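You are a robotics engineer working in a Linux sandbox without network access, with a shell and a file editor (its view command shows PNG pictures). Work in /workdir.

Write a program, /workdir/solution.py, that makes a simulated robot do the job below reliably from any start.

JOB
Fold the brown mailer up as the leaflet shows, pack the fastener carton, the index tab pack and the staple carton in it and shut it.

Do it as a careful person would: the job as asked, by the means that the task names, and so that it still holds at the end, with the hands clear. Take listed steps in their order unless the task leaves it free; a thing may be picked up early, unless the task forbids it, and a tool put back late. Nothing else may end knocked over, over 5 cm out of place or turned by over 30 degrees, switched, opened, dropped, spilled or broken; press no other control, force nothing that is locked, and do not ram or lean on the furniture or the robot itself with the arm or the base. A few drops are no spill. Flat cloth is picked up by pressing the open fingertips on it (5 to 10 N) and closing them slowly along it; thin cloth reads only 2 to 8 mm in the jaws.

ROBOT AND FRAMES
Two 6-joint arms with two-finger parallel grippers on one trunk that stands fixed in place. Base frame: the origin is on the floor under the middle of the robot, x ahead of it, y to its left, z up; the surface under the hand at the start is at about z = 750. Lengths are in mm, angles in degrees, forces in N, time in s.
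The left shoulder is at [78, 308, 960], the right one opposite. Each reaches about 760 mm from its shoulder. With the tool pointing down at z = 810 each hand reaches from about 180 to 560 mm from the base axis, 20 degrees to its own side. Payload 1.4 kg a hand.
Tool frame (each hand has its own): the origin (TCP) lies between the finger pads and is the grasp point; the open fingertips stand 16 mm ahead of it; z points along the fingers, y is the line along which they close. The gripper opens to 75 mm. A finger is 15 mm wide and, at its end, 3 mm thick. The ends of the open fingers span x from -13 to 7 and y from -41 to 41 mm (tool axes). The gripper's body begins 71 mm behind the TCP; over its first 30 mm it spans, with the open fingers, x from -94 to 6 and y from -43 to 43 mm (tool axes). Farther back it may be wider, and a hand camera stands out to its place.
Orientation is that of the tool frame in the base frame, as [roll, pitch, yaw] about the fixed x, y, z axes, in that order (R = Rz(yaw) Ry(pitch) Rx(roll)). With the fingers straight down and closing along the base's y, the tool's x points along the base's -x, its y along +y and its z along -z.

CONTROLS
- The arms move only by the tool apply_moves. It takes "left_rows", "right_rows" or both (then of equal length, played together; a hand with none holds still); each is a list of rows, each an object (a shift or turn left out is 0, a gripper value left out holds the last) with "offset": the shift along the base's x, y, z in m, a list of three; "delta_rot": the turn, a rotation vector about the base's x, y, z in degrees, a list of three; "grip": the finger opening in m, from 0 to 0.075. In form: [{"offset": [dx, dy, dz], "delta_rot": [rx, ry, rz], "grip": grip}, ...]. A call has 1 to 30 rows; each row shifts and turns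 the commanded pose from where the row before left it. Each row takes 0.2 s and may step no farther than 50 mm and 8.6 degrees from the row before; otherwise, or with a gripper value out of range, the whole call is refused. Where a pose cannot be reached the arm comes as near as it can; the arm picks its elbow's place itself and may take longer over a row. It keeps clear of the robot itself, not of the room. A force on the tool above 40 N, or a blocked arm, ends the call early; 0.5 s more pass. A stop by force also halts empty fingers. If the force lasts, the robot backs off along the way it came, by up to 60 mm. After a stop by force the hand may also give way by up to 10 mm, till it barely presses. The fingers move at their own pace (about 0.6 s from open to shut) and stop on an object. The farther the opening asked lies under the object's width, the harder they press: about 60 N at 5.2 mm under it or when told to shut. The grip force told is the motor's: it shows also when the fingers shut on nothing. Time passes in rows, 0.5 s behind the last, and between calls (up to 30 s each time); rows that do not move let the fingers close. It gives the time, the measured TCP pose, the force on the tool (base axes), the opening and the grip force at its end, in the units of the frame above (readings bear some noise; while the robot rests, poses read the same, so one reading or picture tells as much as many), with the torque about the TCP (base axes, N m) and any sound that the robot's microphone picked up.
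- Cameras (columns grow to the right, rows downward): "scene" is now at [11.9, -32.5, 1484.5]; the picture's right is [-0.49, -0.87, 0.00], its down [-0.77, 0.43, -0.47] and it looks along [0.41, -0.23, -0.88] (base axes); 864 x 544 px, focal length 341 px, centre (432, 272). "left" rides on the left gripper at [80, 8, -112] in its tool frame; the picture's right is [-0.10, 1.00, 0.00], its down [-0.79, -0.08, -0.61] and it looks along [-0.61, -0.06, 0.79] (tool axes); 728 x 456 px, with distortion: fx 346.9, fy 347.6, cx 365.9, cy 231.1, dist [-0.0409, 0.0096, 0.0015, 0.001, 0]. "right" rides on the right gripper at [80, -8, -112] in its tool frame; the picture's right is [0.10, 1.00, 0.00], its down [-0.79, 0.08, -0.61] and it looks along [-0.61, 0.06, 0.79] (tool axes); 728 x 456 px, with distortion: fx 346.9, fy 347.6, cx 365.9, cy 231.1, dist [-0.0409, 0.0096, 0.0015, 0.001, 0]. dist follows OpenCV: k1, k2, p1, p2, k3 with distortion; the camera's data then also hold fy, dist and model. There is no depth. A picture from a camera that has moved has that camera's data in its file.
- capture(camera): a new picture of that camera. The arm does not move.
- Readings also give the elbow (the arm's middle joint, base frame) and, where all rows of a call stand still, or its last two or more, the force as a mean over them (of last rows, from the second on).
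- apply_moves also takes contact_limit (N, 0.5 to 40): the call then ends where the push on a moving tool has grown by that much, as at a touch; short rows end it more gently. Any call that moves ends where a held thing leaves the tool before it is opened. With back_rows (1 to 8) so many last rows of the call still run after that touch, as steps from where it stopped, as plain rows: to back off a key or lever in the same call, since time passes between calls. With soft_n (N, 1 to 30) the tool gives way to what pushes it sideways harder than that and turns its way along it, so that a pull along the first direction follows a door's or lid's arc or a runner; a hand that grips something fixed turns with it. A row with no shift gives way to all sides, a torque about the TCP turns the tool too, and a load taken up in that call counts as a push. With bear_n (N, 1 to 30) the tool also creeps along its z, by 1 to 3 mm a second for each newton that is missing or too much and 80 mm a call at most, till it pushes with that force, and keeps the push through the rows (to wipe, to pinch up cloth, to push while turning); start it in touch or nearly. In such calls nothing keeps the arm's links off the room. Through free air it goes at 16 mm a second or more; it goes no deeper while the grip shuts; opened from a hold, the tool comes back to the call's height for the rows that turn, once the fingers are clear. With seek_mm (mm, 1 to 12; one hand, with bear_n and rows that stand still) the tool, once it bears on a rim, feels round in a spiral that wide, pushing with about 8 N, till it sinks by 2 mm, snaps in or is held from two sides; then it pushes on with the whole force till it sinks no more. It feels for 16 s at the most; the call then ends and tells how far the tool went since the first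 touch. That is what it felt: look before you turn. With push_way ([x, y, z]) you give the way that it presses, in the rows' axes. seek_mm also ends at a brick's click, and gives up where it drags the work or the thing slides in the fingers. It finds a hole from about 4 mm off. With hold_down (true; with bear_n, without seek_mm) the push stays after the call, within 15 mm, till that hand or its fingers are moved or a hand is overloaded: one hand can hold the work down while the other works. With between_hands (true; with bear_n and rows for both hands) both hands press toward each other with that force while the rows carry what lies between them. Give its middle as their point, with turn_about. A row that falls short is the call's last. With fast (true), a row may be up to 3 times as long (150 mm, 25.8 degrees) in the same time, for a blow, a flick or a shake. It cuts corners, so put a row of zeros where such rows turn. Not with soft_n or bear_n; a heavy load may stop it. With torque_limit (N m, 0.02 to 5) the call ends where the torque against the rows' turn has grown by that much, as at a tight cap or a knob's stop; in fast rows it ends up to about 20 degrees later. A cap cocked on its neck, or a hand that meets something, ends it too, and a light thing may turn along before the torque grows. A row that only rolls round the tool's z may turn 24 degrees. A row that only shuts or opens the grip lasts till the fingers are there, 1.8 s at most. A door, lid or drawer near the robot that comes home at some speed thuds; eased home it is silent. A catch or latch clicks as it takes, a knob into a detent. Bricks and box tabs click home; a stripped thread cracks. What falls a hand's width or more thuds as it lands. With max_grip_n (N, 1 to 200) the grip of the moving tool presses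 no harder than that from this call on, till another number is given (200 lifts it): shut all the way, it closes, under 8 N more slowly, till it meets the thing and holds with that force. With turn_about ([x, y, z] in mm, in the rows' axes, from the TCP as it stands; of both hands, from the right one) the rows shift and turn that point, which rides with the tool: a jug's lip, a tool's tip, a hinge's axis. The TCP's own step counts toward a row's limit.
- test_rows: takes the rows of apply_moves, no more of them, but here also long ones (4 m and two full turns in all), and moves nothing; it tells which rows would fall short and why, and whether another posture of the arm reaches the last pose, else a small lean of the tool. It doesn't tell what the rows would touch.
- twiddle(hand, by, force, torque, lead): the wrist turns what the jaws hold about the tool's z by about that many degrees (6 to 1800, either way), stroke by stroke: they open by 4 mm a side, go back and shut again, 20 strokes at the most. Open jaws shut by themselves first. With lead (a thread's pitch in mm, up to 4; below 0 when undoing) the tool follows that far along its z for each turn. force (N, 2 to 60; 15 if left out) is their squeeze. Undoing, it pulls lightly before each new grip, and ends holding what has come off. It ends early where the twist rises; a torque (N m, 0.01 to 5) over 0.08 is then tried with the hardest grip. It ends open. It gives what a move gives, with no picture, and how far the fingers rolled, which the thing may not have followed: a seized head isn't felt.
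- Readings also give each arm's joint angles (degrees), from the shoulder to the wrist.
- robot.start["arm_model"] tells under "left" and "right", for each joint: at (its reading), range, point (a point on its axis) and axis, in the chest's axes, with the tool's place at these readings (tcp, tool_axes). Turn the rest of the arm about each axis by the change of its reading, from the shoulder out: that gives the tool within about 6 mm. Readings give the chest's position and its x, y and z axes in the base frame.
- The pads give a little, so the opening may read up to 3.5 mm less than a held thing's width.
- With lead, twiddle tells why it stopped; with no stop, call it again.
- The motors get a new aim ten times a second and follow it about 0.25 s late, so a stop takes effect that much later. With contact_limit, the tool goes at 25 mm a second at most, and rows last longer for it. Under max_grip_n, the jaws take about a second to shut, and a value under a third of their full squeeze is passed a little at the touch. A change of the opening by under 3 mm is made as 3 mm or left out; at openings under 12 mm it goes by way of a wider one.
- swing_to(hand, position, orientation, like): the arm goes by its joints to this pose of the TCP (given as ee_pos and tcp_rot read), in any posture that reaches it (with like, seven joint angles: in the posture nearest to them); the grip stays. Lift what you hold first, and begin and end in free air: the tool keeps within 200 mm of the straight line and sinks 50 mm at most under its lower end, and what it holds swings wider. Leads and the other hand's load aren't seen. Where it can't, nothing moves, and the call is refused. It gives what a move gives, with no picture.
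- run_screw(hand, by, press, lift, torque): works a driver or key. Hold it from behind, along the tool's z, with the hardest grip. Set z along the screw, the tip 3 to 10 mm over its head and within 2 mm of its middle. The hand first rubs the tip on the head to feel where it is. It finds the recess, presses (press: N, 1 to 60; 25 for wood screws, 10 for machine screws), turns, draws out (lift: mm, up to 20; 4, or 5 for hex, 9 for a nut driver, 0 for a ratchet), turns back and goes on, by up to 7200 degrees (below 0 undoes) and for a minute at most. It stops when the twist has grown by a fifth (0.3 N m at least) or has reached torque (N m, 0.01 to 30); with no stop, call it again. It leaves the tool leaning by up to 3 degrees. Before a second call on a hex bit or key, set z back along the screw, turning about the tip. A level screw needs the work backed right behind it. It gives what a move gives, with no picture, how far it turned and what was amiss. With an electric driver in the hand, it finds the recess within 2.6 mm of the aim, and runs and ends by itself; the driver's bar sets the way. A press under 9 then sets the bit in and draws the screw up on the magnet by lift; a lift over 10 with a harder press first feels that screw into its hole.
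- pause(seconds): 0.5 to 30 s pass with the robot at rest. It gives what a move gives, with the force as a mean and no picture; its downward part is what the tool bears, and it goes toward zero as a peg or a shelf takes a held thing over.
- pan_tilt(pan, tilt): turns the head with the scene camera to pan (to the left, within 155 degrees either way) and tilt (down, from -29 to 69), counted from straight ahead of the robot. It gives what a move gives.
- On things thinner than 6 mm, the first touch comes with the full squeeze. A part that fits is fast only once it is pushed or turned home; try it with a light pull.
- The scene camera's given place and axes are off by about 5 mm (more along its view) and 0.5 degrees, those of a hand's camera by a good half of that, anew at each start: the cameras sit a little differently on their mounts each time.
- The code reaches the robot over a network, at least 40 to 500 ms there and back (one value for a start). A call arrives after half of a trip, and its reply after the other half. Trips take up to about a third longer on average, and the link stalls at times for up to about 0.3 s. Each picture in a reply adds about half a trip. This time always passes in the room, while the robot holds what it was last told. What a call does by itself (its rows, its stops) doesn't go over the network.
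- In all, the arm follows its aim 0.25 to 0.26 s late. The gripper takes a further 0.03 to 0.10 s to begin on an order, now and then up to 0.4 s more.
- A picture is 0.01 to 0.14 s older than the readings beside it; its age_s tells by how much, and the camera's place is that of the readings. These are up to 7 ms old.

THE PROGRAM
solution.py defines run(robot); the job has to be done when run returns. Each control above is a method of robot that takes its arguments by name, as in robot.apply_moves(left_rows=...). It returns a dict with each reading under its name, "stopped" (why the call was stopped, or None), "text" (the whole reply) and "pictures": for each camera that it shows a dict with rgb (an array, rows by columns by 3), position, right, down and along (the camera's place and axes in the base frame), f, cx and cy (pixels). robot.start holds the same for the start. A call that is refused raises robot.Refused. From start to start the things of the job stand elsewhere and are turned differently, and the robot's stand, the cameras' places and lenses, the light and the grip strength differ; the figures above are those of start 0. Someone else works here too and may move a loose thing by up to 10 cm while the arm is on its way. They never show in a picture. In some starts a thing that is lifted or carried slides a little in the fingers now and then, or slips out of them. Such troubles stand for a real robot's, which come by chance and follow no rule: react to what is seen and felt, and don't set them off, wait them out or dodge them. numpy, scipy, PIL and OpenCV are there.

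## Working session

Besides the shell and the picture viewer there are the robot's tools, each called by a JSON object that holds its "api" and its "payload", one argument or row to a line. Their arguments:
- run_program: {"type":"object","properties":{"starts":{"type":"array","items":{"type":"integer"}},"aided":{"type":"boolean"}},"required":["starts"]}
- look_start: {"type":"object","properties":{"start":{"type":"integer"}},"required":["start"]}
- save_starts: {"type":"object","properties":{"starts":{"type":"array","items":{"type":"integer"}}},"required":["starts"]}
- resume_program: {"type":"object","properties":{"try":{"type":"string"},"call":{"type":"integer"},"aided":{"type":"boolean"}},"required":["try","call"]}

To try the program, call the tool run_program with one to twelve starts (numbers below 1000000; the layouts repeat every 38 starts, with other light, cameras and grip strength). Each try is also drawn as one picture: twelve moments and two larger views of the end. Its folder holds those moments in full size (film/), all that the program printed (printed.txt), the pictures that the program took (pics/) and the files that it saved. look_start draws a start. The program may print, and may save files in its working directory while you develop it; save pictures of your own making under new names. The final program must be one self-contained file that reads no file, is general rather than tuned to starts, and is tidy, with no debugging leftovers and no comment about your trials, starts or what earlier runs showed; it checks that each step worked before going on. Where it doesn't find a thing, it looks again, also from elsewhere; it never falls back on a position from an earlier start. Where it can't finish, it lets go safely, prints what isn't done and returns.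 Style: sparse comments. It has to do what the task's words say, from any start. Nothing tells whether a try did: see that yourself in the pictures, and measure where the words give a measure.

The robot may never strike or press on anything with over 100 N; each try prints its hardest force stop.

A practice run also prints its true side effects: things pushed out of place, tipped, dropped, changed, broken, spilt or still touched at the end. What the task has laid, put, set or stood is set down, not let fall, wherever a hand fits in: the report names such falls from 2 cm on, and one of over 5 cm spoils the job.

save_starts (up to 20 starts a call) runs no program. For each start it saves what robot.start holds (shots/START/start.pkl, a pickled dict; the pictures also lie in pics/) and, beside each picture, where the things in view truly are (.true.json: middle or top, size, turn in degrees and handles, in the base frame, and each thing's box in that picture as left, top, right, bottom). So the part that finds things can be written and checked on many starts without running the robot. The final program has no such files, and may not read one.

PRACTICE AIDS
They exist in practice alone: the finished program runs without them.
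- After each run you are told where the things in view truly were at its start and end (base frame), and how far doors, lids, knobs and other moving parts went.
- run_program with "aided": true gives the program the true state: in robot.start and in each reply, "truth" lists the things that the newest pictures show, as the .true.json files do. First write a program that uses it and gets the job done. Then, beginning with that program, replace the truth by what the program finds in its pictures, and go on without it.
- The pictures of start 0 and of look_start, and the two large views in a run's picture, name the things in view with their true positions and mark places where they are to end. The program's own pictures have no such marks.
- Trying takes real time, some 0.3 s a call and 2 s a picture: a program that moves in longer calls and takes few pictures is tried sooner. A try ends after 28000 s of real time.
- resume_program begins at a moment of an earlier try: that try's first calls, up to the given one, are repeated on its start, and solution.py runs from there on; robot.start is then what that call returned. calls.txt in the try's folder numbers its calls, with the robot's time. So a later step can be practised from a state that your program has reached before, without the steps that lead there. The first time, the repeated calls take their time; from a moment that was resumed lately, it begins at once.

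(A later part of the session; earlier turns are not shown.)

```bash
cd /workdir && sed -n 1,520p src/e_job.py
```

```text
from d_rig import *


# ---------------------------------------------------------------- the job

PARK = {'left': leaning('left', (250, 450, 960)), 'right': leaning('right', (250, -450, 960))}
OTHER = {'left': 'right', 'right': 'left'}
MIDDLE = vec(2, 0, 16)
PALM = vec(6, 0, -71)
CLEAR = 100
SET_TIME = 8
CARTON_LEAN = 32
HOLD_LEAN = 38

# Where the mailer is put for each stage, so that both arms reach what they need.
FLAT_YAW = -52
HELD_YAW = {'right': -85, 'left': -93}
WALL_PLACE = flat(392, -102, -93)
PACK_PLACE = flat(374, -130, -70)
WING_PLACE = {1: flat(395, -105, -108), -1: flat(412, -125, -83)}
LID_PLACE = flat(395, -105, -82)


def reach_of(hand, p):
    return np.hypot(p[0] - 60, p[1] - (300 if hand == 'left' else -300))


def at_ease(hand, T):
    q = inverse(hand, T)
    return slack(q) > 10 and q[2] > 54


def lean_for(hand, p, least=0, roll=0):
    """The least lean at which a hand's fingertips get to p with the joints well off their stops."""
    return next((a for a in range(least, 40, 2) if at_ease(hand, leaning(hand, p, a, roll, TIP))), 40)


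def near(A, B, far, turned):
    return (np.array(gap(A, B)) < (far, turned)).all()


class Job:
    """M is the mailer's frame as last measured, folds its creases' angles, held the panel that each hand holds."""

    def __init__(self, rig):
        self.rig = rig
        self.M = np.eye(4)
        self.folds = dict.fromkeys(PANELS, 0.)
        self.held = {}
        self.places = []
        self.card = None
        self.home = None
        self.level = CARD
        self.picked_at = None

    def to(self, hand, p, pose, grip=None, push=(0, 0, 0), speed=120):
        """A stop for the hand's working point, all in the mailer's frame."""
        R = stance(*pose) if np.ndim(pose) == 1 else pose
        T = self.M @ frame(vec(*p) - R @ self.rig.arms[hand].point, R)
        return To(T, grip, self.M[:3, :3] @ vec(*push), speed)

    def where(self, hand):
        arm = self.rig.arms[hand]
        return apply(inv(self.M) @ arm.pose, arm.point)

    def park(self, *hands):
        away = {h: (PARK[h], None) for h in hands if not near(self.rig.arms[h].goal, PARK[h], 3, 2)}
        if away:
            self.rig.swing(away)

    def turn_head(self, pan):
        self.rig.take(self.rig.call('pan_tilt', pan=pan, tilt=60))

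    # ------------------------------------------------------------ finding and placing the blank

    def find_blank(self):
        for pan in (-15, -35, 5):
            self.turn_head(pan)
            view = self.rig.look('scene')
            seen, agreed = fit_blank(view, spot_blank(view), (8, 5, 3, 2))
            if agreed > .7:
                X = view.T @ inv(seen)
                return flat(X[0, 3], X[1, 3], yaw_of(X)), view, seen
        raise Trouble('the flat mailer is nowhere to be seen')

    def sight(self, hand, M, turn):
        """Looks at the blank from four poses of a hand and fits the arms to what it sees."""
        rig, count = self.rig, 0
        for back, up, lean, roll in ((40, 115, 10, turn), (10, 60, 24, 55), (10, 60, 10, -55), (30, 50, 34, -turn)):
            def pose(p):
                return leaning(hand, p, lean_for(hand, p, lean, roll), roll, TIP)

            p = M[:3, 3] + rz(heading(hand, M[:3, 3])) @ vec(-back, 0, up)
            p[0] = max(p[0], 330)
            while not at_ease(hand, pose(p)) and reach_of(hand, p) > 400:
                p = p + rz(heading(hand, p)) @ vec(-8, 0, 2)
            rig.swing({hand: (pose(p), 75)})
            shot = rig.look(hand)
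            T, agreed = fit_blank(shot, M, (24, 20, 16, 12, 8, 5, 3, 3), rough=True)
            if agreed > .6:
                rig.sightings.append((hand, shot.q, T, len(self.places) - 1))
                rig.tips += [(shot, tip, uv) for tip, uv in find_fingertips(shot, rig.arms[hand].opening)]
                M = rig.calibrate(self.places)
                count += 1
        self.park(hand)
        return M, count

    def survey(self):
        """Finds the blank and uses it as a target to calibrate both arms."""
        rig = self.rig
        for turn in (0, 20, -20):
            M, view, seen = self.find_blank()
            kept = len(rig.sightings), len(rig.tips), len(self.places)
            X = view.told @ inv(seen)
            self.places.append(flat(X[0, 3], X[1, 3], yaw_of(X)))
            M, left = self.sight('left', M, turn)
            M, right = self.sight('right', M, turn)
            _, again, still = self.find_blank()
            self.note(f'survey {left} {right} {rig.misfit:.2f} {M[:2, 3]} {yaw_of(M):.1f}')
            if min(left, right) >= 3 and gap(X, again.told @ inv(still))[0] < 8 and rig.misfit < 2:
                rig.scene_error = inv(again.told) @ M @ still
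                self.M = M
                self.card = again.colour_at(apply(again.T @ inv(still), BLANK_FACE))
                return
            del rig.sightings[kept[0]:], rig.tips[kept[1]:], self.places[kept[2]:]
        raise Trouble('the mailer could not be measured')

    def workplace(self):
        """Where the blank is folded: clear of the goods board and short of the leaflet."""
        xs, ys = np.arange(600, 900, 3.), np.arange(-380, -80, 3.)
        top = self.rig.look('scene').from_above(flat(0, 0, 0), xs, ys)
        white = ((top[..., 2] > 1.15 * self.card[2]) & (top[..., 2] > .78 * top[..., 0])).mean(0) > .08
        foot = xs[white.argmax()] if white.any() else xs[-1]
        self.note(f'leaflet {foot}')
        return flat(np.clip(foot - 312, 368, 388), -232, FLAT_YAW)

    def drag(self, goal):
        """Slides the flat blank with one fingertip of each hand."""
        rig = self.rig
        n = int(max(np.divide(gap(self.M, goal), (25, 6)).max(), 1)) + 1
        way = [blend(self.M, goal, t) for t in np.linspace(0, 1, n + 1)]
        spots = [(s * u, v, CARD) for s in (1, -1) for u, v in
                 ((70, -95), (70, -30), (70, 30), (70, 90), (60, 160), (50, 265), (115, -85), (115, 85), (110, 188),
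                  (130, -35), (130, 35), (205, -30), (205, 30))]
        tracks = np.array([apply(T, spots) for T in way])
        nearest = np.array([T[0, 3] - 60 for T in way])[:, None]
        ease = {h: np.minimum(np.minimum(620 - reach_of(h, tracks.T).T, reach_of(h, tracks.T).T - 230),
                              2 * (tracks[..., 0] - np.maximum(nearest, 250)) + 40).min(0) for h in HANDS}
        apart = tracks[:, :, None] - tracks[:, None]
        score = np.minimum(np.minimum(ease['left'][:, None], ease['right'][None]),
                           np.minimum(np.linalg.norm(apart[0], axis=-1) - 230, apart[..., 1].min(0) - 110))
        down, landing, pulling = vec(0, 0, -9), {}, {}
        for h, k in zip(HANDS, np.unravel_index(score.argmax(), score.shape)):
            track = tracks[:, k]
            rig.arms[h].point = TIP
            lean = max(lean_for(h, p, 8) for p in track)
            poses = [leaning(h, p, lean, 0, TIP) for p in track]
            pulls = [2.7 * unit(d + 1e-6) + down for d in np.diff(track, axis=0)]
            landing[h] = [To(shifted(poses[0], (0, 0, 12))), To(poses[0], speed=25), To(poses[0], push=down, speed=30)]
            pulling[h] = [To(blend(A, B, t, TIP), 0, pull) for A, B, pull in zip(poses[:1] + poses, poses, pulls[:1] + pulls)
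                          for t in (.34, .67, 1)]
        rig.swing({h: (shifted(stops[0].T, (0, 0, 50)), 0) for h, stops in landing.items()})
        rig.both(landing)
        rig.play(pulling)
        for _ in range(8):
            short = {h: a.short * (1, 1, 0) for h, a in rig.arms.items()}
            if max(map(np.linalg.norm, short.values())) < 4:
                break
            rig.play({h: [To(a.goal, 0, a.push + .1 * np.clip(short[h], -7, 7))] * 2 for h, a in rig.arms.items()})
        rig.both({h: [To(a.pose, push=down, speed=30)] for h, a in rig.arms.items()})
        self.rise(*HANDS)
        self.park(*HANDS)

    def place_blank(self):
        self.park(*HANDS)
        self.survey()
        self.home = self.workplace()
        for k in range(7):
            if near(self.M, self.home, 9 + k / 2, 3 + k / 4):
                return self.survey()
            far, turned = gap(self.M, self.home)
            self.drag(blend(self.M, self.home, 1 + 5 / (far + 3 * turned)))
            self.M = self.find_blank()[0]
            self.note(f'dragged {self.M[:2, 3]} {yaw_of(self.M):.1f}')
        raise Trouble('the blank does not follow the fingers')

    # ------------------------------------------------------------ measuring the mailer

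    def picture(self):
        view = self.rig.look('scene')
        view.learn_card(self.card)
        return view

    def locate(self, *loose, unsure=()):
        """Measures the mailer's place and some folds; those in unsure may lie anywhere."""
        view = self.picture()
        M, folds, share = fit_mailer(view, self.M, self.folds, loose)
        if share < .5 and not self.held:
            best = 1.3 * share
            for way in [{}] + [way for name in unsure[:1] for way in guesses(name)[::4]]:
                tried = {**self.folds, **way}
                moved = fit_mailer(view, seek_mailer(view, self.M, tried), tried, tuple({**dict.fromkeys(loose), **way}))
                if moved[2] > best:
                    M, folds, share = moved
                    best = share
        for name in unsure:
            ways = guesses(name)
            part = family(next(iter(ways[0])))
            scores = np.array([Edges(view, M, {**folds, **way}, part).score() for way in ways])
            unexpected = np.array([abs(way[name] - self.folds[name]) > 22 for way in ways])
            folds = {**folds, **ways[np.argmax(scores - .32 * np.abs(scores) * unexpected)]}
            loose = tuple({**dict.fromkeys(loose), **ways[0]})
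        if unsure:
            M, folds, share = fit_mailer(view, M, folds, loose, (3, 2, 2))
        self.note(f'located {M[:2, 3]} {yaw_of(M):.1f} ' + ' '.join(f'{k}={folds[k]:.1f}' for k in loose) + f' {share:.2f}', view=view)
        if share < .25:
            raise Trouble('the mailer does not look as it should')
        self.M, self.folds = M, folds
        return view

    def check(self, name, least, *loose):
        self.locate(*loose, unsure=(name,))
        if self.folds[name] < least:
            raise Trouble(f'the {name} is not folded far enough')

    def spot(self, name, u, v, angle=None, z=0):
        """A point of a panel that is folded by an angle, and the way that its inner face looks."""
        T = placed(self.folds if angle is None else {**self.folds, name: angle}, name)
        return apply(T, (u, v, z)), T[:3, 2]

    # ------------------------------------------------------------ hands on the card

    def aloft(self, hand, T, height):
        """A pose raised till the fingertips are that high, and leant as far as the arm needs."""
        T = shifted(T, (0, 0, max(TABLE + height - apply(T, TIP)[2], 0)))
        tip = apply(T, TIP)
        axis = rz(heading(hand, tip)) @ vec(0, -1, 0)
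        poses = [frame(tip - R @ TIP, R) for R in (from_rotvec(a * axis) @ T[:3, :3] for a in range(0, 30, 3))]
        return next((P for P in poses if at_ease(hand, P)), poses[-1])

    def rise(self, *hands, height=CLEAR):
        arms = self.rig.arms
        for h in hands:
            self.held.pop(h, None)
        self.rig.both({h: [To(arms[h].goal, speed=40), To(self.aloft(h, arms[h].goal, height))] for h in hands})

    def over(self, hand, stop):
        """Brings a hand through the air to above a stop."""
        if apply(self.rig.arms[hand].goal, TIP)[2] < TABLE + CLEAR - 3:
            self.rise(hand)
        self.rig.swing({hand: (self.aloft(hand, shifted(stop.T, (0, 0, 22)), CLEAR), stop.grip)})

    def pin(self, hand, u, v, pose, force):
        """Holds the card down on the table with a shut hand."""
        self.rig.arms[hand].point = TIP
        self.over(hand, self.to(hand, (u, v, 0), pose, 0))
        self.rig.move(hand, self.to(hand, (u, v, 22), pose), self.to(hand, (u, v, CARD), pose, speed=25),
                      self.to(hand, (u, v, CARD), pose, push=(0, 0, -force), speed=25))
        self.folds['base'], self.held[hand] = 0, 'base'
        self.note(f'pinned {hand}')

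    def pinch(self, hand, name, u, v, R, opening=36, onto=None):
        """Takes a panel by its faces, the fingertips at (u, v) of it; they come along their own axis or along onto."""
        rig = self.rig
        rig.arms[hand].point = MIDDLE
        T = placed(self.folds, name)
        p, R = apply(T, (u, v, CARD / 2)), T[:3, :3] @ R
        before = self.to(hand, p - 37 * (R[:, 2] if onto is None else vec(*onto)), R, opening)
        self.over(hand, before)
        rig.move(hand, before, self.to(hand, p, R, speed=60))
        rig.settle(hand)
        rig.move(hand, *[self.to(hand, p, R, g, speed=40) for g in (14, 8, 0, 0, 0, 0)])
        self.note(f'pinched {name}')
        if not .5 < rig.arms[hand].opening < 5:
            raise Trouble(f'the {name} is not between the fingers')
        self.held[hand] = name

    def carry(self, hand, M, press=3, **folds):
        """Slides the mailer, and changes folds, by the panel that a hand holds."""
        arm, name = self.rig.arms[hand], self.held[hand]
        grasp = inv(self.M @ placed(self.folds, name)) @ arm.goal
        stops = []
        for t in np.linspace(0, 1, 7)[1:]:
            now = {**self.folds, **{k: self.folds[k] * (1 - t) + a * t for k, a in folds.items()}}
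            stops.append(To(blend(self.M, M, t) @ placed(now, name) @ grasp, push=(0, 0, -press * (not now['base'])), speed=60))
        self.rig.move(hand, *stops)
        self.M, self.folds = M, now
        if arm.opening < .5:
            raise Trouble(f'the {name} has slipped from the fingers')

    def press(self, hand, force):
        self.rig.move(hand, To(self.rig.arms[hand].goal, push=(0, 0, -force), speed=25))

    def let_go(self, hand, opening=24):
        T = self.rig.arms[hand].goal
        self.rig.move(hand, To(T, speed=30), *[To(T, opening)] * 3, To(shifted(T, -35 * T[:3, 2]), speed=70))
        self.rise(hand)

    def gate(self, s):
        """A pose beside the box's front corner, from which a hand gets to the front wall clear of the lid."""
        R = rx(-90) @ astride(90 + s * HOLD_LEAN, -s)
        return self.M @ frame(vec(s * 150, -80, 105) - R @ MIDDLE, R)

    def free(self, *hands):
        """Lets go of the mailer and parks these hands."""
        for s, hand in SIDE.items():
            name = self.held.get(hand) if hand in hands else None
            if name == 'base':
                self.rise(hand)
            elif name:
                self.let_go(hand)
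            if name == 'front' and self.folds['right inner'] > 80:
                self.rig.move(hand, To(self.gate(s)))
        self.park(*hands)
        # Left alone, the blank tips up rather than lift its lid off the table.
        if not self.held and self.folds['back'] < 20:
            self.folds['base'] = self.folds['back']

    def tip_back(self):
        """Presses a mailer that has tipped over onto its lid back down by its right side."""
        self.rig.arms['right'].point = TIP
        stops = [self.to('right', self.spot('base', 140, 0, share * self.folds['base'], z)[0], (0, 8, 90), 0, speed=30)
                 for share, z in ((1, 25), (1, CARD), (.6, CARD), (.3, CARD), (0, CARD), (0, CARD), (0, 25))]
        self.over('right', stops[0])
        self.rig.move('right', *stops)
        self.folds['base'] = 0
        self.rise('right')
        self.park('right')
        self.locate(unsure=('back',))

    def hold_blank(self, hand):
        """Holds the blank flat by its front wall and turns it for the other hand."""
        if self.held.get(hand) != 'front':
            self.free(*HANDS)
            self.locate('base', 'back', 'front')
            if self.folds['base'] > 27:
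                self.tip_back()
            if hand == 'left' and self.M[1, 3] < self.home[1, 3] - 30:
                self.hold_blank('right')
                self.free('right')
                self.locate('base', 'back', 'front')
            self.pinch(hand, 'front', *((32, -102, astride(100)) if hand == 'right' else (-50, -102, astride(60))))
            # Where the wall leans in, its ears dip as they swing and catch on the side walls.
            self.carry(hand, self.M, base=0, front=min(self.folds['front'], 88))
            self.carry(hand, flat(*self.home[:2, 3], HELD_YAW[hand]))
            self.press(hand, 10)
        self.locate('back', 'front')

    def hold_box(self, s, place):
        """Holds the box by its front wall and sets it at a place."""
        hand = SIDE[s]
        if self.held.get(hand) != 'front':
            self.free(*HANDS)
            self.locate('lid')
            self.rig.swing({hand: (self.gate(s), 30)})
            self.pinch(hand, 'front', s * 52, -102, astride(90 + s * HOLD_LEAN, -s), 30, onto=(0, 0, -1))
        if not near(self.M, place, 8, 3):
            self.carry(hand, place, press=2)
        self.press(hand, 10)
        self.locate('lid')

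    def hold_wall(self, s):
        """Grips a double wall, from above unless the fingers already straddle it."""
        rig, hand = self.rig, SIDE[s]
        rig.arms[hand].point = TIP
        stop = self.to(hand, (s * 89, 4, 24), (0, 37, 90), 18, speed=30)
        if not near(rig.arms[hand].goal, stop.T, 40, 20):
            self.over(hand, To(stop.T, 30))
            rig.move(hand, To(shifted(stop.T, (0, 0, 55)), speed=60))
            rig.settle(hand)
        elif hand in self.held:
            rig.move(hand, To(rig.arms[hand].goal, speed=30), *[To(rig.arms[hand].goal, 18)] * 3)
        rig.move(hand, stop)
        self.grip_wall(hand)

    def grip_wall(self, hand):
        rig = self.rig
        rig.move(hand, *[To(rig.arms[hand].goal, 0)] * 5)
        self.note('wall', 'scene')
        if not 6 < rig.arms[hand].opening < 13:
            raise Trouble(f'the {hand} wall is not between the fingers')
        self.held[hand] = hand + ' outer'

    def crease(self, hand, name, spot, pose, moment, start, most, last=1, z=0, watched=False):
        """Folds a panel nearly flat and holds it there, so that it springs back to about a right angle.

        A fingertip pushes on its outer face; its spot and pose depend on the angle. A watched fold adapts the push
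        step by step and follows the mailer where the holding hand gives way."""
        rig, holder = self.rig, self.rig.arms[OTHER[hand]]
        grasp = inv(holder.pose) @ self.M

        def stop(a, share=1):
            p, inward = self.spot(name, *spot(a), a, z)
            lever = (vec(*spot(a), 0) - PANELS[name].pivot) @ PANELS[name].out
            return self.to(hand, p, pose(a), push=share * moment / lever * inward, speed=50)

        def track():
            if watched:
                X = holder.pose @ grasp
                self.M = flat(X[0, 3], X[1, 3], yaw_of(X))

        angles, added = np.linspace(start, most, 12), 0
        stepwise = watched & (angles < 125)
        for a in angles[stepwise]:
            added = rig.follow(hand, stop(a), unit(stop(a).push), np.clip(added, -.8, 1.2), within=7)
            track()
            self.note(f'ear {a:.0f} {added:.1f} {rig.arms[hand].short @ unit(stop(a).push):.1f}')
        rig.move(hand, *[stop(a, np.interp(a, (most - 30, most), (1, last))) for a in angles[~stepwise]])
        rig.wait(SET_TIME)
        self.note(f'flat {name}')
        rig.move(hand, *[stop(a, share) for a, share in ((most - 15, .8), (130, .5), (110, .2), (90, 0), (78, 0))])
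        track()
        self.folds[name] = 93
        self.rise(hand)
        self.park(hand)

    # ------------------------------------------------------------ front wall and ears

    def peel(self, u, force=10, angle=40):
        """Tips the front half up by the friction of a fingertip on its cut edge; it stays a little off the table."""
        rig, edge, R = self.rig, vec(u, -126.2, 0), stance(6, 13, -6)
        base, pin = PANELS['base'], rig.here('left')
        out, lever = base.out, (edge - base.pivot) @ base.out
        rig.arms['right'].point = vec(6, 20 * np.sign(R[:, 1] @ out), 16)

        def braced(share):
            return To(pin.T, push=pin.push + self.M[:3, :3] @ (share * force * out), speed=10)

        def pressing(a, speed):
            T = base.fold(a)
            push = T[:3, :3] @ (-force * np.interp(a, (0, 9), (.7, 1)) * out + (0, 0, min(a / 7, 1.4)))
            return self.to('right', apply(T, edge), rx(a / 3) @ R, push=push, speed=speed)

        def support(view, a):
            M, folds, _ = fit_mailer(view, self.M, {**self.folds, 'base': a, 'back': a, 'front': a / 4}, ('base', 'back', 'front'))
            return Edges(view, M, folds).score()

        self.over('right', self.to('right', edge + 8 * out, R, 40))
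        for _ in range(4):
            if self.folds['back'] > 3.5:
                return
            rig.move('right', self.to('right', edge + 7 * out + (0, 0, 8), R, speed=90))
            rig.settle('right')
            rig.move('right', self.to('right', edge + 5 * out, R, push=(0, 0, -5), speed=18))
            rig.both({'right': [self.to('right', edge, R, push=-.7 * force * out + (0, 0, -5), speed=5)], 'left': [braced(.6)]})
            self.note(f'loaded {(edge - self.where("right")) @ out:.1f}')
            view = None
            if (edge - self.where('right')) @ out < 9:
                rig.move('right', pressing(0, 5), pressing(250 / lever, 6), pressing(600 / lever, 12),
                         *[pressing(a, lever / 4.5) for a in np.linspace(600 / lever, angle, 7)[1:]])
                rig.wait(SET_TIME / 4)
                view = self.picture()
                self.note(f'peeled {support(view, angle - 3):.0f} {support(view, 0):.0f}', view=view)
            rig.both({'right': [To(rig.arms['right'].goal, speed=12)], 'left': [braced(0)]})
            rig.move('right', self.to('right', edge + 9 * out + (0, 0, 10), rx(10) @ R, speed=50))
            if view and support(view, angle - 3) > support(view, 0):
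                self.folds['back'] = 13
                return
            self.locate(unsure=('back',))
            self.folds['base'] = 0
        raise Trouble('the card does not come off the table')

    def crease_front_wall(self):
        rig, u, spot, stand = self.rig, 52, (-35, 35), (26, 7, 80)

        def pose(a):
            return stance(-14, np.interp(a, (20, 150), (35, 20)), 0)

        if self.folds['front'] > 75:
            return
        if self.folds['back'] < 3.5 and not near(self.M, self.home, 15, 5):
            self.place_blank()
        self.pin('left', -20, 85, (34, 10, 70), 19)
        self.peel(u)
        rig.move('right', self.to('right', (u, -140, 10), pose(20), speed=60), self.to('right', (u, -131, 4), pose(20), speed=30),
                 self.to('right', (u, -116, 4), pose(20), speed=20))
        self.rise('left', height=40)
        rig.move('left', *[self.to('left', (*spot, z), stand, push=(0, 0, -force), speed=speed)
                           for z, force, speed in ((40, 0, 120), (15, 0, 40), (CARD, 0, 15), (CARD, 22, 25))])
        self.note('pinned')
        self.crease('right', 'front', lambda a: (u, -114), pose, 150, 10, 156, last=5)
        self.rise('left')
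        self.folds.update({'left front ear': -27, 'right front ear': -27})
        self.free(*HANDS)
        self.check('front', 75, 'base', 'back', 'left front ear', 'right front ear')

    def crease_front_ear(self, s):
        hand, name = SIDE[s], SIDE[s] + ' front ear'

        def pose(a):
            return stance(-20, 8, np.interp(a, (-50, 165), (0, 55))) if s > 0 else stance(30, 0, 108)

        self.hold_blank(SIDE[-s])
        self.rig.arms[hand].point = MIDDLE
        first = self.to(hand, self.spot(name, s * 130, -95, -62, -4)[0], pose(-62), 0)
        self.over(hand, first)
        self.rig.move(hand, first)
        self.crease(hand, name, lambda a: (s * 130, -95), pose, 60, -45, 155, z=-4, watched=True)
        self.check(name, 68, 'back', 'front')

    def lift_back_ear(self, s, pose):
        """The back wall's crease has kept a slight bend, so a fingertip fits under the ear's far corner."""
        rig, hand, name, v = self.rig, SIDE[s], SIDE[s] + ' back ear', 102

        def on_edge(a):
            p, inward = self.spot(name, s * 138, v, a, -3)
            return self.to(hand, p, pose, push=1.6 * inward + 1.5 * vec(-s * cosd(a), 0, -sind(a)), speed=35)

        self.over(hand, self.to(hand, (s * 156, v, 0), pose, 0))
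        rig.move(hand, self.to(hand, (s * 156, v, 12), pose, speed=90))
        rig.settle(hand)
        rig.move(hand, self.to(hand, (s * 154, v, 1), pose, push=(0, 0, -2), speed=18))
        for force in (2, 3.2, 4.4, 5.6):
            rig.move(hand, self.to(hand, (s * 137, v, 1), pose, push=(-s * force, 0, -1.5), speed=18))
            self.note(f'wedged {force}')
            if s * self.where(hand)[0] < 148:
                break
        rig.move(hand, *map(on_edge, (6, 18, 30, 42, 54, 62)))
        rig.wait(SET_TIME / 2)
        self.note('lifted')
```

```bash
cd /workdir && cat src/d_rig.py && cat dev/x_peel.py dev/peelsum.py dev/driver.py
```

```text
from c_cam import *


# ---------------------------------------------------------------- moving the arms

class To:
    """A place on a hand's way: the tool's pose, the opening, the push (N) and the speed (mm a second)."""

    def __init__(self, T, grip=None, push=(0, 0, 0), speed=120):
        self.T, self.grip, self.push, self.speed = T, grip, vec(*push), speed


def route(A, stops, about):
    rows = []
    for B in stops:
        grip = A.grip if B.grip is None else B.grip
        pace = B.speed / 5
        far = np.linalg.norm(apply(B.T, about) - apply(A.T, about))
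        n = int(np.ceil(max(1, far / pace, gap(A.T, B.T)[1] / min(7, pace / 1.5), abs(grip - A.grip) / max(pace, 12),
                            np.linalg.norm(B.push - A.push) / max(pace / 2, 2.5))))
        rows += [To(blend(A.T, B.T, t, about), A.grip + (grip - A.grip) * t, A.push + (B.push - A.push) * t)
                 for t in np.arange(1, n + 1) / n]
        A = rows[-1]
    return rows


class Rig:
    def __init__(self, robot):
        self.robot = robot
        self.arms = {h: Arm(h, robot.start) for h in HANDS}
        self.clicks = 0
        self.squeeze = 200
        self.sightings = []
        self.tips = []
        self.scene_error = np.eye(4)
        self.misfit = np.inf

    def call(self, name, **args):
        try:
            reply = getattr(self.robot, name)(**args)
        except self.robot.Refused as refusal:
            for arm in self.arms.values():
                arm.stay()
            raise Trouble(f'{name} was refused: {refusal}') from None
        self.clicks += sum(line.count('click') for line in reply['text'].split('\n') if line.startswith('heard'))
        return reply

    def here(self, hand):
        arm = self.arms[hand]
        return To(arm.goal, arm.grip, arm.push)

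    def play(self, paths):
        """Plays rows of (true pose, grip) with each joint led by its friction."""
        n = max(map(len, paths.values()))
        plans = {}
        for h, path in paths.items():
            arm = self.arms[h]
            aim, way, plan = arm.aim, arm.way, []
            for row in path + path[-1:] * (n - len(path)):
                q = arm.joints_for(row.T)
                if slack(q) < -1:
                    raise Trouble(f'the {h} arm cannot reach {row.T[:3, 3].round()} (joints {q.round()})')
                way = np.clip(way + (q - aim) / .12, -1, 1)
                aim = q
                plan.append((aim, way, row.grip, row.push))
            plans[h] = plan
        self.send(plans)

    def send(self, plans):
        """Plays steps of (joints, way, grip, push); where a thing merely slips from the jaws, it goes on."""
        rows, steps = {h: [] for h in plans}, []
        for k, step in enumerate(zip(*plans.values())):
            targets = {}
            for h, (aim, way, _, push) in zip(plans, step):
                arm = self.arms[h]
                q = aim + arm.lead(aim, way) + give(h, aim + arm.offset, push, arm.point)
                q = np.clip(q, LIMITS[:, 0] + (1, 1, -4, .5, .5, .5), LIMITS[:, 1] - .5)
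                targets[h] = forward(h, q)
            parts = int(max(np.ceil(max(np.divide(gap(self.arms[h].command, T), (49, 8.4)))) for h, T in targets.items()))
            parts = max(parts, 1)
            steps += [k] * parts
            for h, (aim, way, grip, push) in zip(plans, step):
                arm = self.arms[h]
                row = {'offset': ((targets[h][:3, 3] - arm.command[:3, 3]) / parts / 1000).tolist(),
                       'delta_rot': (to_rotvec(targets[h][:3, :3] @ arm.command[:3, :3].T) / parts).tolist(),
                       'grip': float(np.clip(grip, 0, 75)) / 1000}
                rows[h] += [row] * parts
                arm.command, arm.aim, arm.way, arm.grip, arm.push = targets[h], aim, way, grip, push
        reached = True
        for a in range(0, len(steps), 30):
            reply = self.call('apply_moves', **{h + '_rows': r[a:a + 30] for h, r in rows.items()}, max_grip_n=self.squeeze)
            self.take(reply)
            why = reply['stopped']
            slipped = why and re.search(r'row (\d+).*left the tool', why)
            if slipped:
                k = steps[a + int(slipped[1]) - 1]
                for arm in self.arms.values():
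                    arm.command = arm.reading
                still = {h: [(arm.aim, arm.way, arm.grip, arm.push)] * (steps[-1] + 1) for h, arm in self.arms.items()}
                return self.send({h: plan[k:] for h, plan in {**still, **plans}.items()})
            if why:
                for arm in self.arms.values():
                    arm.stay()
                raise Trouble(why)
            for far, turned in re.findall(r'short by ([\d.]+) mm and ([\d.]+) deg', reply['text']):
                reached &= float(far) < 12 and float(turned) < 6
        if not reached:
            raise Trouble('a pose was out of reach')

    def take(self, reply):
        for arm in self.arms.values():
            arm.read(reply)

    def move(self, hand, *stops):
        self.both({hand: stops})

    def both(self, stops):
        self.play({h: route(self.here(h), s, self.arms[h].point) for h, s in stops.items()})

    def swing(self, goals):
        """Takes hands through free air by their joints; goals holds a (pose, grip) for each."""
        paths = {}
        for h, (T, grip) in goals.items():
            arm = self.arms[h]
            q = arm.joints_for(T)
            n = int(np.ceil(max(np.abs(q - arm.aim).max() / 5, gap(arm.goal, T)[0] / 32, 1))) + 2
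            ease = np.linspace(0, 1, n + 1)[1:]
            ease = .5 * ease + .25 * (1 - np.cos(np.pi * ease))
            paths[h] = [To(forward(h, arm.aim + (q - arm.aim) * t + arm.offset), arm.grip if grip is None else grip)
                        for t in ease]
            paths[h].append(paths[h][-1])
            arm.trim = np.zeros(6)
        self.play(paths)
        for h in goals:
            self.arms[h].learn()

    def settle(self, *hands, within=1.2, tries=3):
        """Nudges joints that have stuck short of their aim or slid past it."""
        for _ in range(tries):
            plans = {}
            for h in hands:
                arm = self.arms[h]
                if gap(arm.pose, arm.goal)[0] < within:
                    continue
                miss = np.clip(arm.miss, -.7, .7)
                way = np.where(np.abs(miss) > .12, np.sign(miss), arm.way)
                arm.trim = np.clip(arm.trim + np.where(way == arm.way, .8, .4) * miss, -1.3, 1.3)
                plans[h] = [(arm.aim, way, arm.grip, arm.push)] * 2
            if not plans:
                return
            self.send(plans)

    def follow(self, hand, stop, way, added, within=np.inf):
        """Goes to a stop with some push added along a way, and gives the push that its lag calls for next."""
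        arm = self.arms[hand]
        for _ in range(4):
            self.move(hand, To(stop.T, stop.grip, stop.push + added * way, stop.speed))
            lever = levers(hand, arm.q, arm.point)
            stiffness = way @ np.linalg.solve(lever.T @ (lever / STIFFNESS[:, None]) / 1000 + np.eye(3), way)
            short = arm.short @ way
            added = np.clip(added + .45 * stiffness * short, -2.5, 2.5)
            if short < within:
                break
        return added

    def look(self, name):
        view = View(name, self.call('capture', camera=name)['pictures'][name])
        if name == 'scene':
            view.T = view.told @ self.scene_error
            return view
        arm = self.arms[name]
        view.q = inverse(name, view.told @ inv(camera_mount(name))) - arm.PLAY * arm.way
        view.T = forward(name, view.q + arm.offset) @ arm.mount
        view.hide(hand_solids(arm.opening), 12, arm.mount)
        return view

    def calibrate(self, guesses):
        """Fits the joints' offsets, the cameras' seats and each place of the blank to all sightings."""
        def unpack(x):
            offsets, seats = {}, {}
            for h, k in zip(HANDS, (0, 12)):
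                mount = camera_mount(h)
                offsets[h] = x[k:k + 6]
                seats[h] = frame(mount[:3, 3] + x[k + 6:k + 9], from_rotvec(x[k + 9:k + 12]) @ mount[:3, :3])
            blanks = [flat(M[0, 3] + d[0], M[1, 3] + d[1], yaw_of(M) + d[2])
                      for M, d in zip(guesses, x[24:].reshape(-1, 3))]
            return blanks, offsets, seats

        spread = np.r_[np.tile([1.2, 1, 1, 3, 2.5, 2.5, 3, 3, 3, .4, .4, .4], 2), np.tile([7, 7, .6], len(guesses))]

        def residuals(x):
            blanks, offsets, seats = unpack(x)
            r = [x / spread]
            for h, q, T, k in self.sightings:
                E = inv(forward(h, q + offsets[h])) @ blanks[k] @ T @ inv(seats[h])
                r += [E[:3, 3] / .8, to_rotvec(E[:3, :3]) / .25]
            for view, tip, uv in self.tips:
                r.append((view.project(tip, seats[view.name]) - uv) / .7)
            return np.concatenate(r)

        x = 0 * spread
        for _ in range(4):
            r, step = residuals(x), 0 * x
            J = np.array([(residuals(x + d) - r) / .01 for d in .01 * np.eye(len(x))]).T
            for _ in range(12):
                w = (1 + (r + J @ step) ** 2) ** -.5
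                step = -np.linalg.solve(J.T @ (J * w[:, None]), J.T @ (w * r))
            x = x + step
        blanks, offsets, seats = unpack(x)
        for h, arm in self.arms.items():
            arm.offset, arm.mount = offsets[h], seats[h]
        self.misfit = np.percentile(np.abs(residuals(x)[len(x):]), 80)
        return blanks[-1]

    def wait(self, seconds):
        self.take(self.call('pause', seconds=seconds))
import sys; sys.path.insert(0,'/workdir/src')
from dbg import *
import traceback
VARS={'base':{},'tv0':dict(tv=0),'tv14':dict(tv=14),'fast':dict(pace=2.5),'f13':dict(force=13),'full':dict(first=1.),'corner':dict(tu=13,spin=-13),'rot':dict(rot=1.5)}
def trial(self,u=52,force=10,tu=6,tv=6,spin=-6,pace=1,first=.7,rot=.5,down=5,angle=11):
    rig, edge, R = self.rig, vec(u, -126.2, 0), stance(tu, tv, spin)
    base, pin = PANELS['base'], rig.here('left')
    out, lever = base.out, (edge - base.pivot) @ base.out
    rig.arms['right'].point = vec(6, 20 * np.sign(R[:, 1] @ out), 16)
    def braced(share):
        return To(pin.T, push=pin.push + self.M[:3, :3] @ (share * force * out), speed=10)
    def pressing(a, speed):
        T = base.fold(a)
        push = T[:3, :3] @ (-force * np.interp(a, (0, 9), (first, 1)) * out + (0, 0, min(a / 7, 1.4)))
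        return self.to('right', apply(T, edge), rx(a * rot) @ R, push=push, speed=speed)
    if self.where('right')[2]>60: self.over('right', self.to('right', edge + 8 * out, R, 40))
    rig.move('right', self.to('right', edge + 7 * out + (0, 0, 8), R, speed=90))
    rig.settle('right')
    rig.move('right', self.to('right', edge + 5 * out, R, push=(0, 0, -down), speed=18))
    rig.both({'right': [self.to('right', edge, R, push=-first * force * out + (0, 0, -down), speed=5)], 'left': [braced(.6)]})
    p0=self.where('right')-edge
    rig.move('right', pressing(0, 5*pace), pressing(250 / lever, 6*pace), pressing(600 / lever, 12*pace), pressing(angle, lever / 4.5))
    t=rig.truth['brown mailer']; p1=self.where('right')-edge; F=rig.truth.get('front wall',{}).get('now')
    ok=t['tilt']>3
    if ok: rig.move('right', pressing(5,40), pressing(1.5,25))
    rig.both({'right': [To(rig.arms['right'].goal, speed=12)], 'left': [braced(0)]})
    rig.move('right', self.to('right', edge + 9 * out + (0, 0, 10), R, speed=50))
    self.locate('base','back'); self.folds['base']=0
    return f"{int(ok)} t{t['tilt']} F{F} p0{p0} p1{p1} after{self.folds['back']:.1f}"
def run(robot):
    job=start(robot); rig=job.rig
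    job.place_blank(); job.note=lambda *a,**k:None
    rng=np.random.default_rng(int(abs(job.M[0,3])*1000))
    for rep in range(4):
        for name in rng.permutation(list(VARS)):
            try:
                if not near(job.M,job.home,16,5):
                    job.free(*HANDS); job.drag(blend(job.M,job.home,1.5)); job.M=job.find_blank()[0]
                if 'left' not in job.held: job.pin('left', -20, 85, (34, 10, 70), 19)
                print('TRIAL',name,trial(job,**VARS[name]))
            except Trouble as e:
                print('TROUBLE',name,e); job.back_off(); job.M=job.find_blank()[0]
    job.free(*HANDS)
import sys,glob,collections
for d in sorted(glob.glob(f'/workdir/runs/{sys.argv[1]}_*')):
    r=collections.defaultdict(str)
    for l in open(d+'/out.txt'):
        if l.startswith('TRIAL'): w=l.split(); r[w[1]]+=w[2]
        elif l.startswith('TROUBLE'): print(l[:120].strip())
    print(d[-3:],' '.join(f'{k}:{v}' for k,v in sorted(r.items())))
import sys; sys.path.insert(0,'/workdir/src')
from dbg import *
import traceback
def run(robot):
    job=start(robot); rig=job.rig
    try: job.work()
    except Exception as e:
        print('TB',' < '.join(f'{f.name}:{f.lineno}' for f in traceback.extract_tb(e.__traceback__)[::-1]),repr(e)); job.note('FAILED','scene')
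```

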